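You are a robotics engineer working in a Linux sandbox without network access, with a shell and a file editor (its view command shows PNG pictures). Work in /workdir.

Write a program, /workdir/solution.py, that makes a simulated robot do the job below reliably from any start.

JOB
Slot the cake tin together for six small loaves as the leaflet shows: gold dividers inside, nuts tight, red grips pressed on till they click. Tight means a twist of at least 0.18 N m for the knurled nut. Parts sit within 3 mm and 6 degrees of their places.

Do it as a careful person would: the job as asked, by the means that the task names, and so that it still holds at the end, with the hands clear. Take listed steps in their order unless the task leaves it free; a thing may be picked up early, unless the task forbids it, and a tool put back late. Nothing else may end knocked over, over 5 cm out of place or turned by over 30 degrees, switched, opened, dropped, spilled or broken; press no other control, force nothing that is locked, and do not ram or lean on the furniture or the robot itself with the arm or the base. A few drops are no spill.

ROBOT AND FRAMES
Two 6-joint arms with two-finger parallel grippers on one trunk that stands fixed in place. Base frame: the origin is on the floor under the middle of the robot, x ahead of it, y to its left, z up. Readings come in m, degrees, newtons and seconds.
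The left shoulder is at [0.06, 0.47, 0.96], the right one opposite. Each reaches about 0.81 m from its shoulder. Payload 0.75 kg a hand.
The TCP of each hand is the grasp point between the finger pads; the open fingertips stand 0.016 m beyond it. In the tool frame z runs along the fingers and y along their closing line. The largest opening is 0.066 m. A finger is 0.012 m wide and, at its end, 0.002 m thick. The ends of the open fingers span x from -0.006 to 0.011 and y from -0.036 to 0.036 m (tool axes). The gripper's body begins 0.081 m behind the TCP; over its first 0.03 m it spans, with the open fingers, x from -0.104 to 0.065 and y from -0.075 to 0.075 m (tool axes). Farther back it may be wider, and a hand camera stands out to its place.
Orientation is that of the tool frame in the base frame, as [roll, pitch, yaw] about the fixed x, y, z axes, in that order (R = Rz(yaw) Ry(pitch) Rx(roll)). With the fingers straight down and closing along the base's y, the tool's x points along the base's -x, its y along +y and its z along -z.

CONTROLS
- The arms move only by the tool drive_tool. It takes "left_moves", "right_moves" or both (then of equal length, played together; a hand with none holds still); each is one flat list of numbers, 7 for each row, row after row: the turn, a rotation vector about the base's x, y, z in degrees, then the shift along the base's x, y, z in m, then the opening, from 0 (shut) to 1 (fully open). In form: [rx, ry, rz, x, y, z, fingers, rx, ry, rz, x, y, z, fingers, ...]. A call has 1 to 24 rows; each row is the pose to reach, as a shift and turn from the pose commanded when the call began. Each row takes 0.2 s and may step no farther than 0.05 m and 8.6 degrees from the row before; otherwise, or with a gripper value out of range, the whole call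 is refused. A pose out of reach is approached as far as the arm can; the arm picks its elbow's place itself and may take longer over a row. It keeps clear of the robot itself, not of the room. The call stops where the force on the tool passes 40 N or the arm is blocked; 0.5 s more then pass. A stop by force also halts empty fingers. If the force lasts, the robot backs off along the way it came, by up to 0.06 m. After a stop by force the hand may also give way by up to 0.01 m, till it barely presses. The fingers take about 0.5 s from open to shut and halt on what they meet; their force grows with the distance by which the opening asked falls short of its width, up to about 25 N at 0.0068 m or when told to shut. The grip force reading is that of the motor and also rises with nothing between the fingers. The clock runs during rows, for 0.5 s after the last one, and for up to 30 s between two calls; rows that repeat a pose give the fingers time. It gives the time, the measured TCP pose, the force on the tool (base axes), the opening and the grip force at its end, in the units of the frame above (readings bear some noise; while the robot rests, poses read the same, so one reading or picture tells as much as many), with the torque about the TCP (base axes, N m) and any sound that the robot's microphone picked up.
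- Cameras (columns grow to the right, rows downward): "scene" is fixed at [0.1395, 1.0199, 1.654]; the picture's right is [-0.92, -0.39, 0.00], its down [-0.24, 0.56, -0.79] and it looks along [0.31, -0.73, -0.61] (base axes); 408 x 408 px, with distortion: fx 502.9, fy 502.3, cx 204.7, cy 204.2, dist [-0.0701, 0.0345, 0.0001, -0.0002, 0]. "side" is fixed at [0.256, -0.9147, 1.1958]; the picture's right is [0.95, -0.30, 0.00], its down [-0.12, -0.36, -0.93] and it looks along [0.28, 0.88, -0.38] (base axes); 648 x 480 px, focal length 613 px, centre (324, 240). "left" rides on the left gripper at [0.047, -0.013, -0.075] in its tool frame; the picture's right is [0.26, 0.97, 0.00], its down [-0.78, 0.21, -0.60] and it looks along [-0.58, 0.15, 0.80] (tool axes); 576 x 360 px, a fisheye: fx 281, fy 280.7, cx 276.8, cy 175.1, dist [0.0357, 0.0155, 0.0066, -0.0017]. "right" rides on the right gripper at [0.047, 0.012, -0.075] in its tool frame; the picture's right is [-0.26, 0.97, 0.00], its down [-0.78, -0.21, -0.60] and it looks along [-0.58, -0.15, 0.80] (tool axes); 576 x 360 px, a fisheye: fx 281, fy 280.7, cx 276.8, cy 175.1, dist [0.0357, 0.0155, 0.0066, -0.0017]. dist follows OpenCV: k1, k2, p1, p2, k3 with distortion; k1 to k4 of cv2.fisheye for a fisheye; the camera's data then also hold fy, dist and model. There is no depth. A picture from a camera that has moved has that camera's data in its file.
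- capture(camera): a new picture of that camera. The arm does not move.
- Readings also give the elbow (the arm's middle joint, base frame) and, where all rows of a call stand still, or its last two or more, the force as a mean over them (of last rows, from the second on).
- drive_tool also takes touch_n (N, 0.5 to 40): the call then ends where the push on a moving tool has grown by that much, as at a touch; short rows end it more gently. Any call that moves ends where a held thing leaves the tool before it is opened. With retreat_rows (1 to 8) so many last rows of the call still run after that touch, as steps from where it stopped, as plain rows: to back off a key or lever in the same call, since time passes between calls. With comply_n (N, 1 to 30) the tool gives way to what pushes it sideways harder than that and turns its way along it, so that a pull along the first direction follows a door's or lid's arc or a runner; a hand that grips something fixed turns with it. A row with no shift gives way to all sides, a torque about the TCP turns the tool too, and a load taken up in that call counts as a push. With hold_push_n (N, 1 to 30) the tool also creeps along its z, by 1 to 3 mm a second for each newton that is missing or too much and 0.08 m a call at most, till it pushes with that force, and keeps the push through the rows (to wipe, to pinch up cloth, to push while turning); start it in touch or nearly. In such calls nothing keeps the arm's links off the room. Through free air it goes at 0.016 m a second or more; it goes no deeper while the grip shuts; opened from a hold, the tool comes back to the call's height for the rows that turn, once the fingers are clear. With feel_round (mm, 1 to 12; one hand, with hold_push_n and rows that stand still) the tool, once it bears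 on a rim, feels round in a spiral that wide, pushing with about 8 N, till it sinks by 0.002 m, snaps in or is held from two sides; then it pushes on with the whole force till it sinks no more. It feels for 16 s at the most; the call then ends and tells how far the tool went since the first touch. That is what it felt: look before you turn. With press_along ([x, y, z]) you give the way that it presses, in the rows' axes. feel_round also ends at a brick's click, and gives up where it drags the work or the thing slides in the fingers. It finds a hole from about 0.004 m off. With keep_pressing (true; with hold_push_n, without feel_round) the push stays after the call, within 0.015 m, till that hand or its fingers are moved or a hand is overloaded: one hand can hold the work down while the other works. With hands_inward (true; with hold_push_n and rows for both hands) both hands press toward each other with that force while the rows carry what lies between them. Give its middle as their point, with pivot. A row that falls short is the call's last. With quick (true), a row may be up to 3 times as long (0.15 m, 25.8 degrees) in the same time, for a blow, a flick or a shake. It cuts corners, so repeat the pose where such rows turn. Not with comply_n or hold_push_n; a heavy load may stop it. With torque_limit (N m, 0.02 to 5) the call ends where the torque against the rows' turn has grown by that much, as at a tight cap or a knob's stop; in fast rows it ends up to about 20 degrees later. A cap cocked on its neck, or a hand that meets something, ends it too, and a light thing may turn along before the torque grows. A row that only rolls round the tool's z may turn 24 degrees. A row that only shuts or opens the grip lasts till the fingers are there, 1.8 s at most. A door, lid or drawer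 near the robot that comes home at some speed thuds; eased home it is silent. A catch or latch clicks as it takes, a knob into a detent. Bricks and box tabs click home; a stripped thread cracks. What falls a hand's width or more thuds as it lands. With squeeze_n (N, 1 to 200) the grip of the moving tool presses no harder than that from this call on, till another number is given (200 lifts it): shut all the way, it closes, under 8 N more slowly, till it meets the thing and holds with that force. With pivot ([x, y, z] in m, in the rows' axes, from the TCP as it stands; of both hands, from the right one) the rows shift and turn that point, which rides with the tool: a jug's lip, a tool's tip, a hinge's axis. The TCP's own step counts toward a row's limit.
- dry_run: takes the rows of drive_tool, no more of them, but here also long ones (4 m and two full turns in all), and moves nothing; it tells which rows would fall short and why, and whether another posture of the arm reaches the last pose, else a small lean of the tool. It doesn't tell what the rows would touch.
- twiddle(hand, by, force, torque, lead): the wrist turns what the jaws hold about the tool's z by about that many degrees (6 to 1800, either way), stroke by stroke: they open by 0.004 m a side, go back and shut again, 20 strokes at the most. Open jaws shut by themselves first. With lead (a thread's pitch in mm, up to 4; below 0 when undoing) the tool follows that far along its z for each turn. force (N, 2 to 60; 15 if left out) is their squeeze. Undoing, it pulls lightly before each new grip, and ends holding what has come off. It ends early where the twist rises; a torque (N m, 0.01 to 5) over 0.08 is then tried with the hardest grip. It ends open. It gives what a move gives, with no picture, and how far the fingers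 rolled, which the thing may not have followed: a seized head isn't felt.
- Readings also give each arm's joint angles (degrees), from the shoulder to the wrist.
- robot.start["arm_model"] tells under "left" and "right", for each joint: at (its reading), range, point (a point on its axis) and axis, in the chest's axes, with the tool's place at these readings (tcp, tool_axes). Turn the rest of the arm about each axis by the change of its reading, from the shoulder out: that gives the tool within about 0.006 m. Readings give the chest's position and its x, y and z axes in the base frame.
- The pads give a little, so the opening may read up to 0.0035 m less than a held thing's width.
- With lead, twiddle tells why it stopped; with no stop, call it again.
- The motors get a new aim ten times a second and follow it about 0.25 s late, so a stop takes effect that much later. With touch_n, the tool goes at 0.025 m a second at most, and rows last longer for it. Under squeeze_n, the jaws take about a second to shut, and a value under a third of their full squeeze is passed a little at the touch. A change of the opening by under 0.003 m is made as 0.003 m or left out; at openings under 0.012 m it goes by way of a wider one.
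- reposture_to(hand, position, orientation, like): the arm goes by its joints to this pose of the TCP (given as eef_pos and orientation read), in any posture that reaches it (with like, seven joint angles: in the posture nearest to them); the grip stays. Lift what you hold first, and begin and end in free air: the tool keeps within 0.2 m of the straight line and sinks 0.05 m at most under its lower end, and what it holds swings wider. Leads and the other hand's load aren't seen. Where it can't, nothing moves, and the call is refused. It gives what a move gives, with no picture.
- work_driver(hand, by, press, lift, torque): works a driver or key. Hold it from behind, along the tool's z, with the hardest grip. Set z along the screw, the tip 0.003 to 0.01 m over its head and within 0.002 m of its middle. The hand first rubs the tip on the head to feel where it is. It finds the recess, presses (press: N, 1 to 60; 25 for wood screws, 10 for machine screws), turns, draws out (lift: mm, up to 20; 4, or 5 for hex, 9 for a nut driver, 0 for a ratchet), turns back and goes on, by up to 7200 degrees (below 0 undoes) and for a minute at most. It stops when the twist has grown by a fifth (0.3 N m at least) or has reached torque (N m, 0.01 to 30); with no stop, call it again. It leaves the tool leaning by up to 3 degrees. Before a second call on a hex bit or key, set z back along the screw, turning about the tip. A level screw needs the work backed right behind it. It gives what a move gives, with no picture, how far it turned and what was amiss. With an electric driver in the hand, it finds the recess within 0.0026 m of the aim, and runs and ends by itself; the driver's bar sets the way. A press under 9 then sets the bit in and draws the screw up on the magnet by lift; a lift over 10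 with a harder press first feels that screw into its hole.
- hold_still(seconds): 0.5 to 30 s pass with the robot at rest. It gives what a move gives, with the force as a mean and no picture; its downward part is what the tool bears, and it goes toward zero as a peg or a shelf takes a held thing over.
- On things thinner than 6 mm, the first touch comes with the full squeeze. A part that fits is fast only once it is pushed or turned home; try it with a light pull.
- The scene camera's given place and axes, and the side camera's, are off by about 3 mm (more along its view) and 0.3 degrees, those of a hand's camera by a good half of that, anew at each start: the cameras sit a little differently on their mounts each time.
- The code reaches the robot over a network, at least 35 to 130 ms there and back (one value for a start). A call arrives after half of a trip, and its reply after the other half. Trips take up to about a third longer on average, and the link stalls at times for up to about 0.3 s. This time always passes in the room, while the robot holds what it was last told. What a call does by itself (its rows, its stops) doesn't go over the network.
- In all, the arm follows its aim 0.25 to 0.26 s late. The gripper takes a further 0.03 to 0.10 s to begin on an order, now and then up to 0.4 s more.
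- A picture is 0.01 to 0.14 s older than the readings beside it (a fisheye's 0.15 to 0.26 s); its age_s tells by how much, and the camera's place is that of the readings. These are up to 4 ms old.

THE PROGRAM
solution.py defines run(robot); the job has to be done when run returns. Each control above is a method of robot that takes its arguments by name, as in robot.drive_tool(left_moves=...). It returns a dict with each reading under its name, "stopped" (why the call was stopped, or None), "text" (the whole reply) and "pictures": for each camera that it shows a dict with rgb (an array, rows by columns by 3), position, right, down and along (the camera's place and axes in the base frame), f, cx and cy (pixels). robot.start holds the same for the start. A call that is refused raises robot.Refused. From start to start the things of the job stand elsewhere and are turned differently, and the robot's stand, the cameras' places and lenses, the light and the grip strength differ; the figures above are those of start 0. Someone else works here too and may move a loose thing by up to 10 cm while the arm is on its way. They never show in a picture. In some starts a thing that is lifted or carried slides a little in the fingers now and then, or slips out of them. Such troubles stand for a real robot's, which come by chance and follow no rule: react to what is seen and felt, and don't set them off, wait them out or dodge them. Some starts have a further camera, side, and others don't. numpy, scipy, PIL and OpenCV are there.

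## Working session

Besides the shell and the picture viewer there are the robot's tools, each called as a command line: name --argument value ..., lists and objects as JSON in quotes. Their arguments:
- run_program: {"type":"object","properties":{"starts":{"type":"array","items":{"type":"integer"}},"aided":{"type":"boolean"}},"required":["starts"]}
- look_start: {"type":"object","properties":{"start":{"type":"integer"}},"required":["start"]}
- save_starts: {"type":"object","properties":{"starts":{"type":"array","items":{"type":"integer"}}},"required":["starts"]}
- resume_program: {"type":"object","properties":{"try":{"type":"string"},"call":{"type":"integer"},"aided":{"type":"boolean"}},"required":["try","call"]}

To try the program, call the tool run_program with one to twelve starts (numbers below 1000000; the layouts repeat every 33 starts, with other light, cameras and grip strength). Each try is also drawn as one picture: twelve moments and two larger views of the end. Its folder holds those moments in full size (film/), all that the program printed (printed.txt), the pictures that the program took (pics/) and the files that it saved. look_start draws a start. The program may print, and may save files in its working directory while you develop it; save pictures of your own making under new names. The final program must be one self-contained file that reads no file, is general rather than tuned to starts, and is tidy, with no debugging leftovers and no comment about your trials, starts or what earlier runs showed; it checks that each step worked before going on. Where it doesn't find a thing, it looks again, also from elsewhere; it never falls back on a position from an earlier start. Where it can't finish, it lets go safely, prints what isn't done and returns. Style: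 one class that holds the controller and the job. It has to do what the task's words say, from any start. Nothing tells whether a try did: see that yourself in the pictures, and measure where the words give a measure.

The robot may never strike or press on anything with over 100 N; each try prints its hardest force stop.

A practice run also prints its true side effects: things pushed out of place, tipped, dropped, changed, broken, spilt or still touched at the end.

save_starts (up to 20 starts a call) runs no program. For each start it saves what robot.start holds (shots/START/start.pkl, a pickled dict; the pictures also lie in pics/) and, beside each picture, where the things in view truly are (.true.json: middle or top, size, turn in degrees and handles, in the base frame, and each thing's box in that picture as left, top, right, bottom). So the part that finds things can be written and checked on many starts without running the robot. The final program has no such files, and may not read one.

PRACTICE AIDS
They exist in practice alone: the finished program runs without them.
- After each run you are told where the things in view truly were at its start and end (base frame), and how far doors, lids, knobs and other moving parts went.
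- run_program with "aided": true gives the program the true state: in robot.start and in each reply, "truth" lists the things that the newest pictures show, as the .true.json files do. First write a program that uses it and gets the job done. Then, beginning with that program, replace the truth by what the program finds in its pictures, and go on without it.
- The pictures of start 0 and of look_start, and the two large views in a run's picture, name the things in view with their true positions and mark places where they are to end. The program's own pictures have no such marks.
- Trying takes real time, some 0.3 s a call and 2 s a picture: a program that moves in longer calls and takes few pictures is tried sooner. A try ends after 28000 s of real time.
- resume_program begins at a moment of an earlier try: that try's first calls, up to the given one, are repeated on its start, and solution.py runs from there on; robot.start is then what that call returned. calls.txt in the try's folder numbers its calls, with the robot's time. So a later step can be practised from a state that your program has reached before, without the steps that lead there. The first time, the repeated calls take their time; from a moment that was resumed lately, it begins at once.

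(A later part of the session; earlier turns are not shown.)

View /workdir/v/a.png

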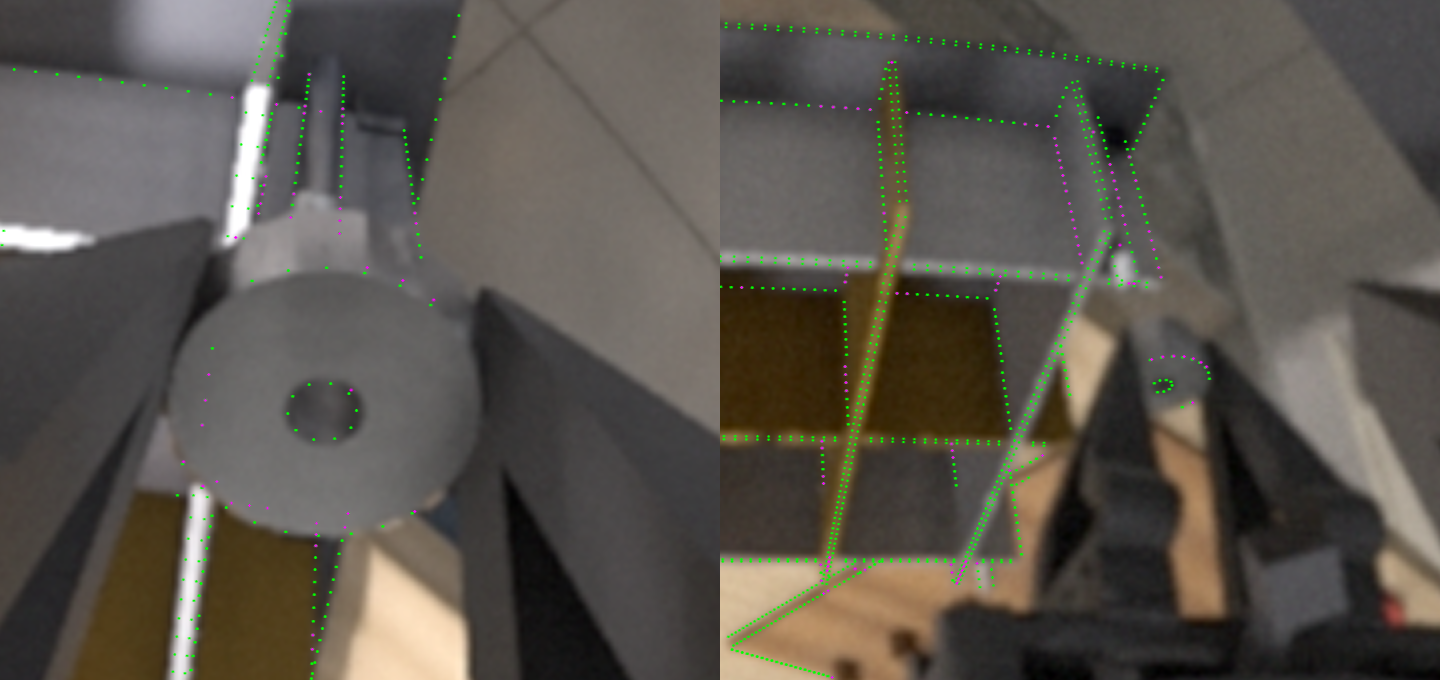

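```bash
cd /workdir && ls && wc -l p*.py
```

```text
an1.py
an2.py
an3.py
base0.py
bundle0.pkl
data.py
dev.py
devwrap.py
exp.py
exp_fric.py
faults
fit_finger.py
kin.py
m1.py
m2.py
mk.sh
mock.py
mont.py
o1.txt
o2.txt
p1_geo.py
p2_vis.py
p2_w_sweep.py
p3_parts.py
p3_q_loose.py
p3_r_hand.py
p3_s_arm.py
p4_a_core.py
p4_b_survey.py
p4_c_loose.py
p4_d_tin.py
p4_e_walls.py
p4_f_nuts.py
p4_g_grips.py
p4_h_job.py
pics
plot.py
runs
rv.py
s1.py
s2.py
s3.py
shots
sim.py
solution.py
start0
t.py
t10.py
t2.py
t3.py
t4.py
t5.py
t6.py
t7.py
t8.py
t9.py
truthutil.py
v
x1.py
x2.py
x3.py
x4.py
x5.py
xc.py
   107 p1_geo.py
   380 p2_vis.py
    67 p2_w_sweep.py
   111 p3_parts.py
   167 p3_q_loose.py
    83 p3_r_hand.py
   144 p3_s_arm.py
   328 p4_a_core.py
   150 p4_b_survey.py
   130 p4_c_loose.py
   129 p4_d_tin.py
   134 p4_e_walls.py
    83 p4_f_nuts.py
    56 p4_g_grips.py
    41 p4_h_job.py
    22 plot.py
  2132 total
```

```bash
cd /workdir && cat p1_geo.py p2_vis.py p2_w_sweep.py
```

```text
"""Slots the cake tin together: walls, dividers, nuts and grips."""
import time
from itertools import product
from types import SimpleNamespace as Record

import cv2
import numpy as np
from scipy.linalg import block_diag
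from scipy.ndimage import maximum_filter, maximum_filter1d, uniform_filter1d
from scipy.spatial import ConvexHull
from scipy.spatial.transform import Rotation

MM = 0.001
DEG = np.pi / 180
X, Y, Z = np.eye(3)


# ---------------------------------------------------------------- geometry

def turn(vector):
    """Rotation matrix of a rotation vector."""
    return cv2.Rodrigues(np.asarray(vector, float))[0]


def turn_of(matrix):
    """Rotation vector of a rotation matrix or a pose."""
    return Rotation.from_matrix(matrix[:3, :3]).as_rotvec()


def pose(place=(0, 0, 0), axes=np.eye(3)):
    result = np.eye(4)
    result[:3, :3], result[:3, 3] = axes[:3, :3], place
    return result


def flat(x, y, z, yaw=0.0):
    return pose((x, y, z), turn(yaw * Z))


def nudge(step):
    """Pose of a small step: three shifts, then three turns."""
    return pose(step[:3], turn(step[3:]))


def step_of(frame):
    return np.r_[frame[:3, 3], turn_of(frame)]


def inverse(frame):
    return pose(-frame[:3, :3].T @ frame[:3, 3], frame[:3, :3].T)


def apply(frame, points):
    return np.asarray(points, float) @ frame[:3, :3].T + frame[:3, 3]


def shifted(frame, shift):
    return pose(frame[:3, 3] + shift, frame)


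def yaw_of(frame):
    return np.arctan2(frame[1, 0], frame[0, 0])


def facing(frame, heading):
    """The frame or its half turn about z, whichever has its x nearer to the heading."""
    return frame if np.cos(yaw_of(frame) - heading) > 0 else frame @ flat(0, 0, 0, np.pi)


def wrap(angle, period=2 * np.pi):
    return (angle + period / 2) % period - period / 2


def length(vector):
    return np.linalg.norm(vector, axis=-1)


def unit(vector):
    return vector / (length(vector)[..., None] + 1e-12)


def angle_between(a, b):
    return np.arccos(np.clip(unit(a) @ unit(b), -1, 1))


def spread(shift_mm, turn_deg):
    """Standard deviations of a step, each given once or for the three axes."""
    return np.r_[np.broadcast_to(shift_mm, 3) * MM, np.broadcast_to(turn_deg, 3) * DEG]


def circle(radius, count=12):
    angles = np.arange(count) * 2 * np.pi / count
    return radius * np.c_[np.cos(angles), np.sin(angles)]


def box_corners(low, high):
    return np.array([(x, y, z) for x in (low[0], high[0]) for y in (low[1], high[1]) for z in (low[2], high[2])])


def rpy_axes(angles):
    return Rotation.from_euler("xyz", angles, degrees=True).as_matrix()


def hand_axes(heading, lean=0.0, roll=0.0):
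    """Fingers down, leaning towards the heading, then rolled about themselves."""
    return turn(heading * Z) @ turn(-lean * Y) @ np.diag([-1.0, 1, -1]) @ turn(roll * Z)


# ----------------------------------------------------------------- cameras

def camera_pose(shot):
    u, _, v = np.linalg.svd(np.column_stack([shot["right"], shot["down"], shot["along"]]))
    return pose(shot["position"], u @ v)


def project(shot, points):
    """Pixels of points given in the camera's frame; those out of its cone land far outside."""
    x, y, z = np.moveaxis(points, -1, 0)
    k = shot.get("dist", np.zeros(5))
    radius = np.hypot(x, y) + 1e-12
    angle = np.arctan2(radius, z)
    if shot.get("model") == "fisheye":
        a2 = angle ** 2
        scale = angle * (1 + a2 * (k[0] + a2 * (k[1] + a2 * (k[2] + a2 * k[3])))) / radius
        u, v, wide = x * scale, y * scale, angle > 1.1
    else:
        x, y = x / np.maximum(z, 1e-3), y / np.maximum(z, 1e-3)
        r2 = x * x + y * y
        scale = 1 + r2 * (k[0] + r2 * (k[1] + r2 * k[4]))
        u = x * scale + 2 * k[2] * x * y + k[3] * (r2 + 2 * x * x)
        v = y * scale + k[2] * (r2 + 2 * y * y) + 2 * k[3] * x * y
        wide = angle > 0.95
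    pixels = np.stack([shot["f"] * u + shot["cx"], shot.get("fy", shot["f"]) * v + shot["cy"]], -1)
    return np.where(wide[..., None], -1e3, pixels - PIXEL_CENTRE)


def rays(shot, pixels):
    """Unit directions, in the camera's frame, through the given pixels."""
    pixels = np.asarray(pixels, float).reshape(-1, 1, 2) + PIXEL_CENTRE
    matrix = np.array([[shot["f"], 0, shot["cx"]], [0, shot.get("fy", shot["f"]), shot["cy"]], [0, 0, 1]])
    undo = cv2.fisheye.undistortPoints if shot.get("model") == "fisheye" else cv2.undistortPoints
    plain = undo(pixels, matrix, np.asarray(shot.get("dist", np.zeros(5)), float)).reshape(-1, 2)
    return unit(np.c_[plain, np.ones(len(plain))])


PIXEL_CENTRE = 0.5


def pick_up(image, pixels, outside=0):
    """Interpolated values of an image at an array (rows, columns, 2) of pixels."""
    pixels = pixels.astype(np.float32)
    return cv2.remap(image, pixels[..., 0], pixels[..., 1], cv2.INTER_LINEAR,
                     borderMode=cv2.BORDER_CONSTANT, borderValue=(outside,) * 4)


def in_picture(shot, pixels, border=3):
    rows, columns = shot["rgb"].shape[:2]
    return np.all((pixels > border) & (pixels < (columns - 1 - border, rows - 1 - border)), -1)


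def make_view(shot, node, blocked=None, solids=()):
    """A picture made ready for fitting. `node` is its camera; the mask `blocked` and the solids hide the scene."""
    rgb = shot["rgb"].astype(np.float32)
    fisheye = shot.get("model") == "fisheye"
    smooth = cv2.GaussianBlur(rgb, (0, 0), 1.0 if fisheye else 0.7)
    level = cv2.GaussianBlur(rgb.mean(2), (0, 0), 5)[..., None] + 25
    mix = np.array([[0.58, 0.58, 0.58], [1.4, 0, -1.4], [-1.0, 2.0, -1.0]], np.float32)
    colours = smooth @ mix.T
    slopes = [cv2.Sobel(colours, cv2.CV_32F, dx, 1 - dx, ksize=3, scale=1 / 8) for dx in (1, 0)]
    if blocked is None:
        blocked = np.zeros(rgb.shape[:2], np.uint8)
    return Record(shot=shot, node=node, smooth=smooth, slopes=slopes, level=level[..., 0],
                  free=(blocked == 0).astype(np.float32), blur=1.6 if fisheye else 1.0, solids=list(solids), red=None)


# ------------------------------------------------------- shapes and frames

def make_node(frame, parent=None, shape=None, name=""):
    return Record(local=frame.copy(), parent=parent, shape=shape, name=name)


def hang(node, parent):
    """Gives a node another parent, leaving it where it is."""
    frame, node.parent = world(node), parent
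    node.local = frame if parent is None else inverse(world(parent)) @ frame


def without(nodes, *unwanted):
    return [node for node in nodes if not any(node is other for other in unwanted)]


def solids_of(bodies):
    return [(world(body), body.shape.boxes) for body in bodies]


def world(node):
    return node.local if node.parent is None else world(node.parent) @ node.local


def hangs_on(node, other):
    return node is not None and (node is other or hangs_on(node.parent, other))


def make_shape(lines, boxes=(), rods=()):
    """Lines are rows of: point, tangent, half thickness, outward normal, trust, warmth, half strip.

    A line is the rim of a sheet: its near edge always shows, its far edge when the rim faces the camera.
    A line with a strip is a slot, of which both sides show.
    Warmth tells whether the outside is more wood-coloured (1) or less (-1) than the inside.
    Rods are upright cylinders (x, y, bottom, top, radius, trust); boxes (low, high) only hide.
    """
    lines, boxes = np.vstack(lines), np.array(boxes, float).reshape(-1, 2, 3)
    points = [lines[:, :3]] + [box_corners(*box) for box in boxes]
    points += [apply(pose((x, y, top)), np.c_[circle(radius, 6), np.zeros(6)]) for x, y, _, top, radius, _ in rods]
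    return Record(lines=lines, boxes=boxes, rods=list(rods), points=np.vstack(points))


def line(a, b, half, normal=(0, 0, 0), trust=1.0, warmth=0, strip=(0, 0, 0), spacing=4 * MM):
    a, b = np.array(a, float), np.array(b, float)
    count = max(1, int(round(length(b - a) / spacing)))
    points = a + np.outer((np.arange(count) + 0.5) / count, b - a)
    return np.c_[points, np.tile(np.r_[unit(b - a), half, normal, trust, warmth, strip], (count, 1))]


def ring(centre, radius, half, count, trust=1.0):
    angles = np.arange(count) * 2 * np.pi / count
    out = np.c_[np.cos(angles), np.sin(angles), np.zeros(count)]
    return np.c_[centre + radius * out, np.cross(Z, out), np.tile(half * Z, (count, 1)), out,
                 np.tile([trust, 0, 0, 0, 0], (count, 1))]


def sheet_rim(low, high, thin, sides=None, **options):
    """The four rims of a box that is thin along one axis."""
    low, high = np.array(low, float), np.array(high, float)
    middle, half = (low + high) / 2, np.diag(high - low) / 2
    across = [axis for axis in range(3) if axis != thin]
    lines = []
    for out, along in (across, across[::-1]):
        for sign in (-1, 1):
            if sides is None or (out, sign) in sides:
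                centre = middle + sign * half[out]
                reach = half[along] - unit(half[along]) * MM
                lines.append(line(centre - reach, centre + reach, half[thin], sign * unit(half[out]), **options))
    return lines


def box_edges(low, high, **options):
    """The twelve edges of a box, each as a rim of no thickness."""
    low, high = np.array(low, float), np.array(high, float)
    lines = []
    for along in range(3):
        a, b = [axis for axis in range(3) if axis != along]
        for at_a in (low[a], high[a]):
            for at_b in (low[b], high[b]):
                start, end = low.copy(), high.copy()
                start[[a, b]] = end[[a, b]] = at_a, at_b
                lines.append(line(start, end, np.zeros(3), **options))
    return lines


def hidden(eye, points, solids, slack=1.2 * MM):
    """Which points are hidden from the eye by the boxes of the solids, given as (pose, boxes)."""
    result = np.zeros(len(points), bool)
    reach = 1 - slack / length(points - eye)[:, None]
    for frame, boxes in solids:
        if len(boxes) and len(points):
            start = (eye - frame[:3, 3]) @ frame[:3, :3]
            way = (points - eye) @ frame[:3, :3]
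            times = (boxes - start) / np.where(np.abs(way) < 1e-9, 1e-9, way)[:, None, None]
            enter, leave = times.min(2).max(2), times.max(2).min(2)
            result |= ((enter < leave) & (enter < reach) & (leave > 0)).any(1)
    return result


def outline(shape, eye):
    """The edges of a shape as seen from the eye: pairs of points, tangents, outward ways, trust, warmth."""
    lines = shape.lines
    point, tangent, half, normal, strip = (lines[:, i:i + 3] for i in (0, 3, 6, 9, 14))
    sight = eye - point
    near = half * np.sign(np.sum(half * sight, 1))[:, None]
    both = np.sum(normal * sight, 1) > 0
    first, second = point + near + strip, point + np.where(both[:, None], -near, near) - strip
    parts = [np.c_[first, second, tangent, normal, lines[:, 12:14]]]
    for x, y, bottom, top, radius, trust in shape.rods:
        side = radius * unit(np.cross(Z, eye - (x, y, 0)))
        axis = line((x, y, bottom), (x, y, top), np.zeros(3), trust=trust)
        parts.append(np.c_[axis[:, :3] + side, axis[:, :3] - side, axis[:, 3:6], axis[:, 9:14]])
    return np.vstack(parts)


# ------------------------------------------------------------ edge fitting

def edge_samples(view, bodies, solids):
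    """The visible edge points of the bodies in a view."""
    camera = world(view.node)
    rows = []
    for index, body in enumerate(bodies):
        frame = world(body)
        edges = outline(body.shape, apply(inverse(frame), camera[:3, 3]))
        rows.append(np.c_[apply(frame, edges[:, :3]), apply(frame, edges[:, 3:6]), edges[:, 6:9] @ frame[:3, :3].T,
                          edges[:, 9:12] @ frame[:3, :3].T, edges[:, 12:], np.full(len(edges), index)])
    rows = np.vstack(rows)
    back = inverse(camera)

    def pixels(points):
        return project(view.shot, apply(back, points))

    # Edges that lie well apart in the picture are measured one by one.
    apart = length(pixels(rows[:, :3]) - pixels(rows[:, 3:6])) > 5 * view.blur
    far = rows[apart]
    far[:, :3] = far[:, 3:6]
    rows[apart, 3:6] = rows[apart, :3]
    rows = np.vstack([rows, far])
    rows = rows[in_picture(view.shot, pixels(rows[:, :3])) & in_picture(view.shot, pixels(rows[:, 3:6]))]
    first, second = hidden(camera[:3, 3], np.vstack([rows[:, :3], rows[:, 3:6]]), solids + view.solids).reshape(2, -1)
    rows[second, 3:6] = rows[second, :3]
    rows[first, :3] = rows[first, 3:6]
    rows = rows[~(first & second)]
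    point = (rows[:, :3] + rows[:, 3:6]) / 2
    at = pixels(point)
    slope = np.stack([pixels(point + 1e-5 * axis) - at for axis in np.eye(3)], -1) / 1e-5
    run = np.einsum("nij,nj->ni", slope, rows[:, 6:9])
    normal = unit(run)[:, ::-1] * (1, -1)
    pull = np.einsum("ni,nij->nj", normal, slope)
    # Points that crowd together in the picture tell no more than one of them.
    trust = rows[:, 12] * np.minimum(1, length(run) * 4 * MM / (3 * view.blur))
    return Record(point=point, at=at, normal=normal, pull=pull, trust=trust, body=rows[:, 14].astype(int),
                  width=np.abs(np.sum(pull * (rows[:, :3] - rows[:, 3:6]), 1)),
                  warmth=rows[:, 13] * np.sign(np.sum(pull * rows[:, 9:12], 1)))


def edge_profiles(view, samples, shifts):
    """How much the picture looks like each sample's edge at each shift along its normal (0 to 1), and how sharply."""
    normal, width = samples.normal[:, None], samples.width[:, None]
    along = normal[..., ::-1] * (1, -1)
    centre = samples.at[:, None] + normal * shifts[:, None]
    across, beside = [], []
    for side in (-0.5, 0.5):
        spots = centre + side * width[..., None] * normal
        dx, dy = (sum(pick_up(slope, spots + k * view.blur * along) for k in (-1, 0, 1)) / 3 for slope in view.slopes)
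        across.append(dx * normal[..., :1] + dy * normal[..., 1:])
        beside.append(dx * along[..., :1] + dy * along[..., 1:])
    overlap = np.exp(-(width / (2 * view.blur)) ** 2)

    def energy(pair):
        return (np.sum((pair[0] + pair[1]) ** 2, -1) / (2 + 2 * overlap)
                + np.sum((pair[0] - pair[1]) ** 2, -1) / (2.15 - 2 * overlap))

    sharp = energy(across)
    faint = (0.035 / view.blur * pick_up(view.level, centre, 255)) ** 2
    score = sharp / (sharp + faint + 6 * energy(beside))
    warmer = samples.warmth[:, None] * (across[0] + across[1])[..., 1]
    score *= np.where(warmer < 0, 0.3, 1)
    return score, sharp, pick_up(view.free, centre) > 0.99


def measure(views, bodies, solids, free, scale, reach):
    """Edge profiles of all views, with the way in which each moves with the free nodes."""
    shifts = np.arange(-reach, reach + 0.1, 0.5 if reach < 12 else 1.0)
    parts = []
    for index, view in enumerate(views):
        samples = edge_samples(view, bodies, solids)
        if not len(samples.at):
            continue
        blocks = []
        for node in free:
            frame = world(node)
            sign = np.array([hangs_on(body, node) for body in bodies], float) - hangs_on(view.node, node)
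            pull = samples.pull @ frame[:3, :3] * sign[samples.body][:, None]
            blocks += [pull, np.cross(apply(inverse(frame), samples.point), pull)]
        parts.append((np.hstack(blocks) @ scale, *edge_profiles(view, samples, shifts), samples.trust, samples.body,
                      np.full(len(samples.at), index), samples.at, samples.normal))
    if not parts:
        return None
    moves, score, sharp, free_spot, trust, body, view, at, normal = map(np.concatenate, zip(*parts))
    left, middle, right = sharp[:, :-2], sharp[:, 1:-1], sharp[:, 2:]
    peak = np.pad((middle >= left) & (middle > right), ((0, 0), (1, 1))) & free_spot
    fine = np.pad(0.5 * (left - right) / np.minimum(left - 2 * middle + right, -1e-9), ((0, 0), (1, 1)))
    # A peak counts for less beside a much stronger one.
    rival = maximum_filter1d(sharp, 2 * int(2.5 / (shifts[1] - shifts[0])) + 1, axis=1)
    strength = np.where(peak, score * np.sqrt(sharp / (rival + 1e-9)), 0)
    best = np.argsort(-strength, 1)[:, :4 + int(reach) // 3]
    where = np.take_along_axis(shifts + np.clip(fine, -1, 1) * (shifts[1] - shifts[0]), best, 1)
    return Record(moves=moves, shifts=shifts, strength=strength, open=free_spot, trust=trust, body=body, view=view,
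                  at=at, normal=normal, where=where, how=np.take_along_axis(strength, best, 1))


def match(seen, step, tolerance):
    """For each sample the best edge near where the step puts it: its offset from there and its quality."""
    offset = seen.where - (seen.moves @ step)[:, None]
    quality = seen.how * np.exp(-0.5 * (offset / tolerance) ** 2)
    best = quality.argmax(1)[:, None]
    return np.take_along_axis(offset, best, 1)[:, 0], np.take_along_axis(quality, best, 1)[:, 0]


def settle(seen, state, step, tolerances):
    """Robust least squares on the measured profiles. Returns the step, its merit and its information."""
    for tolerance in tolerances:
        offset, quality = match(seen, step, tolerance)
        weighted = seen.moves.T * (seen.trust * quality / max(tolerance, EDGE_NOISE) ** 2)
        information = weighted @ seen.moves + np.eye(len(state))
        step = step + np.linalg.solve(information, weighted @ offset - state - step)
    merit = seen.trust @ match(seen, step, 1.0)[1] - 0.8 * np.sum((state + step) ** 2)
    return step, merit, information


def search(seen, state, count):
    """Promising steps among many drawn from the prior, along the ways that show in the pictures."""
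    sizes, ways = np.linalg.eigh(seen.moves.T @ seen.moves / len(seen.moves))
    ways = ways[:, sizes >= min(0.2, sizes[-1])].T
    draws = np.random.default_rng(0).standard_normal((count, len(ways))) * np.linspace(0.3, 1.4, count)[:, None]
    draws = draws @ ways - state
    size = seen.shifts[1] - seen.shifts[0]
    span = max(3, len(seen.shifts) // 12) | 1
    table = uniform_filter1d(maximum_filter1d(seen.strength, span, axis=1), span, axis=1)
    table = np.where(seen.open, table - table.mean(1, keepdims=True), 0) * seen.trust[:, None]
    table = np.pad(table, ((0, 0), (1, 1))).astype(np.float32)
    rows = np.arange(0, len(table), 1 + len(table) // 500)
    moved = (draws @ seen.moves[rows].T).astype(np.float32)
    index = np.clip((moved - seen.shifts[0]) / size + 1.5, 0, table.shape[1] - 1).astype(np.int32)
    merit = table[rows, index].sum(1) - 0.3 * np.sum((draws + state) ** 2, 1)
    found = []
    while len(found) < 10 and merit.max() > -np.inf:
        best = merit.argmax()
        found.append(draws[best])
        merit[np.sqrt(np.mean((moved - moved[best]) ** 2, 1)) < span * size * 0.5] = -np.inf
    return found, span * size


EDGE_NOISE = 1.0


def fit(views, bodies, nodes, scale, others=(), draws=2500, rounds=2):
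    """Moves the nodes till the bodies' edges lie on those in the pictures; `others` only hide.

    `scale` holds the nodes' standard deviations in their own frames, or a square root of their covariance.
    Returns the share of edges found for each body, the move in units of `scale` and its information.
    """
    if np.ndim(scale) == 1:
        scale = np.diag(scale)[:, scale > 0]
    starts = [node.local.copy() for node in nodes]

    def look(state, reach):
        for node, start, step in zip(nodes, starts, (scale @ state).reshape(-1, 6)):
            node.local = start @ nudge(step)
        return measure(views, bodies, solids_of([*bodies, *others]), nodes, scale, reach)

    state = np.zeros(scale.shape[1])
    seen = look(state, 5)
    if seen is not None and draws:
        reach = np.clip(3 * np.percentile(length(seen.moves), 75), 5, 45) // 1
        seen = look(state, reach) if reach > 5 else seen
        steps, width = search(seen, state, draws)
        tried = [settle(seen, state, step, np.geomspace(max(width, 2.0), 1.0, 6)) for step in [0 * state] + steps]
        tried.sort(key=lambda result: -result[1])
        rivals = [tried[0][0]]
        for step, merit, _ in tried[1:]:
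            fresh = all(np.sqrt(np.mean((seen.moves @ (step - other)) ** 2)) > 1 for other in rivals)
            if fresh and merit > 0.75 * tried[0][1] and len(rivals) < 3:
                rivals.append(step)
    else:
        rivals = [state]
    results = []
    for state in rivals:
        for tolerances in [(2.5, 2, 1.5, 1.2, 1)] * (rounds - 1) + [(1.2, 1, 0.8, 0.8)]:
            seen = look(state, 5)
            if seen is None:
                break
            step, merit, information = settle(seen, state, 0 * state, tolerances)
            state = state + step
        else:
            results.append((merit, state, step, information, seen))
    if not results:
        look(0 * state, 1)
        return Record(merit=0.0, count=np.zeros(len(bodies)), share=np.zeros(len(bodies)), total=0.0, strain=0.0,
                      state=0 * state, information=np.eye(len(state)), seen=None)
    merit, state, step, information, seen = max(results, key=lambda result: result[0])
    for node, start, change in zip(nodes, starts, (scale @ state).reshape(-1, 6)):
        node.local = start @ nudge(change)
    offset, quality = match(seen, step, 1.0)
    expected = seen.trust * seen.open[:, len(seen.shifts) // 2]
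    count = np.bincount(seen.body, expected, len(bodies))
    found = np.bincount(seen.body, expected * quality, len(bodies))
    seen.offset, seen.quality = offset, quality
    return Record(merit=merit, count=count, share=found / (count + 1e-6), total=found.sum() / (count.sum() + 1e-6),
                  strain=length(state), state=state, information=information, seen=seen)



# ------------------------------------------------------ searching the table

def table_grid(low, high, height, size):
    """Points (rows along x, columns along y) of a level grid."""
    x, y = np.meshgrid(np.arange(low[0], high[0], size), np.arange(low[1], high[1], size), indexing="ij")
    return np.stack([x, y, np.full_like(x, height)], -1)


def grid_pixels(view, grid, solids):
    """Where a grid shows in a view, and which of its points can be seen."""
    camera = world(view.node)
    pixels = project(view.shot, apply(inverse(camera), grid))
    coarse = grid[::4, ::4]
    covered = hidden(camera[:3, 3], coarse.reshape(-1, 3), [*solids, *view.solids]).reshape(coarse.shape[:2])
    covered = cv2.resize(covered.astype(np.uint8), grid.shape[1::-1], interpolation=cv2.INTER_NEAREST)
    return pixels, (pick_up(view.free, pixels) > 0.99) & (covered == 0) & in_picture(view.shot, pixels)


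def edge_maps(views, grid, solids, angles):
    """For each direction on the table, how well the pictures show a level edge at each grid point."""
    maps = np.zeros((len(angles), *grid.shape[:2]), np.float32)
    for view in views:
        pixels, seen = grid_pixels(view, grid, solids)
        dx, dy = view.slopes
        tensor = cv2.GaussianBlur(np.dstack([np.sum(a * b, 2) for a, b in ((dx, dx), (dx, dy), (dy, dy))]),
                                  (0, 0), view.blur)
        xx, xy, yy = np.moveaxis(pick_up(tensor, pixels), -1, 0)
        faint = (0.05 / view.blur * pick_up(view.level, pixels, 255)) ** 2
        along_x, along_y = (np.moveaxis(np.gradient(pixels, axis=axis), -1, 0).astype(np.float32) for axis in (0, 1))
        for layer, angle in zip(maps, angles):
            u, v = float(np.cos(angle)) * along_x + float(np.sin(angle)) * along_y
            beside = (xx * u * u + 2 * xy * u * v + yy * v * v) / (u * u + v * v + 1e-9)
            score = cv2.dilate((xx + yy - beside) / (xx + yy + faint + 8 * beside), np.ones((2, 2), np.uint8))
            layer += seen * (score - 0.7 * cv2.blur(score, (9, 9)) - 0.05)
    return maps


def sweep(views, node, bodies, low, high, yaws, solids=(), size=4 * MM, count=3):
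    """The likeliest poses on the table of a node and its bodies, judged by their long level edges."""
    lines = []
    for body in bodies:
        frame, rows = inverse(world(node)) @ world(body), body.shape.lines
        lines.append(np.c_[apply(frame, rows[:, :3] + np.abs(rows[:, 6:9]) * Z), rows[:, 3:6] @ frame[:3, :3].T])
    lines = np.vstack(lines)
    border = int(length(lines[:, :2]).max() / size) + 2
    quarter = 30
    angles = np.arange(2 * quarter) * np.pi / (2 * quarter)
    steps = np.unique(np.round(np.asarray(yaws) / angles[1]).astype(int))
    used = np.unique(np.r_[steps, steps + quarter] % len(angles))
    merit = 0
    for height in {lines[:, 2].min().round(3), lines[:, 2].max().round(3)}:
        level = lines[(np.abs(lines[:, 2] - height) < 2.5 * MM) & (np.abs(lines[:, 5]) < 0.1)]
        grid = table_grid(np.subtract(low, border * size), np.add(high, border * size), TABLE + height, size)
        maps = dict(zip(used, edge_maps(views, grid, solids, angles[used])))
        rows, columns = np.array(grid.shape[:2]) - 2 * border
        sums = np.zeros((len(steps), rows, columns), np.float32)
        for total, step in zip(sums, steps):
            cells = np.round(level[:, :3] @ turn(step * angles[1] * Z).T / size).astype(int) + border
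            for (i, j, _), across in zip(cells, np.abs(level[:, 4]) > 0.5):
                total += maps[(step + quarter * across) % len(angles)][i:i + rows, j:j + columns]
        merit = merit + sums
    peaks = np.argwhere(merit == maximum_filter(merit, 7))
    peaks = peaks[np.argsort(-merit[tuple(peaks.T)])[:count]]
    return [(flat(low[0] + i * size, low[1] + j * size, TABLE, steps[k] * angles[1]), merit[k, i, j])
            for k, i, j in peaks]
```

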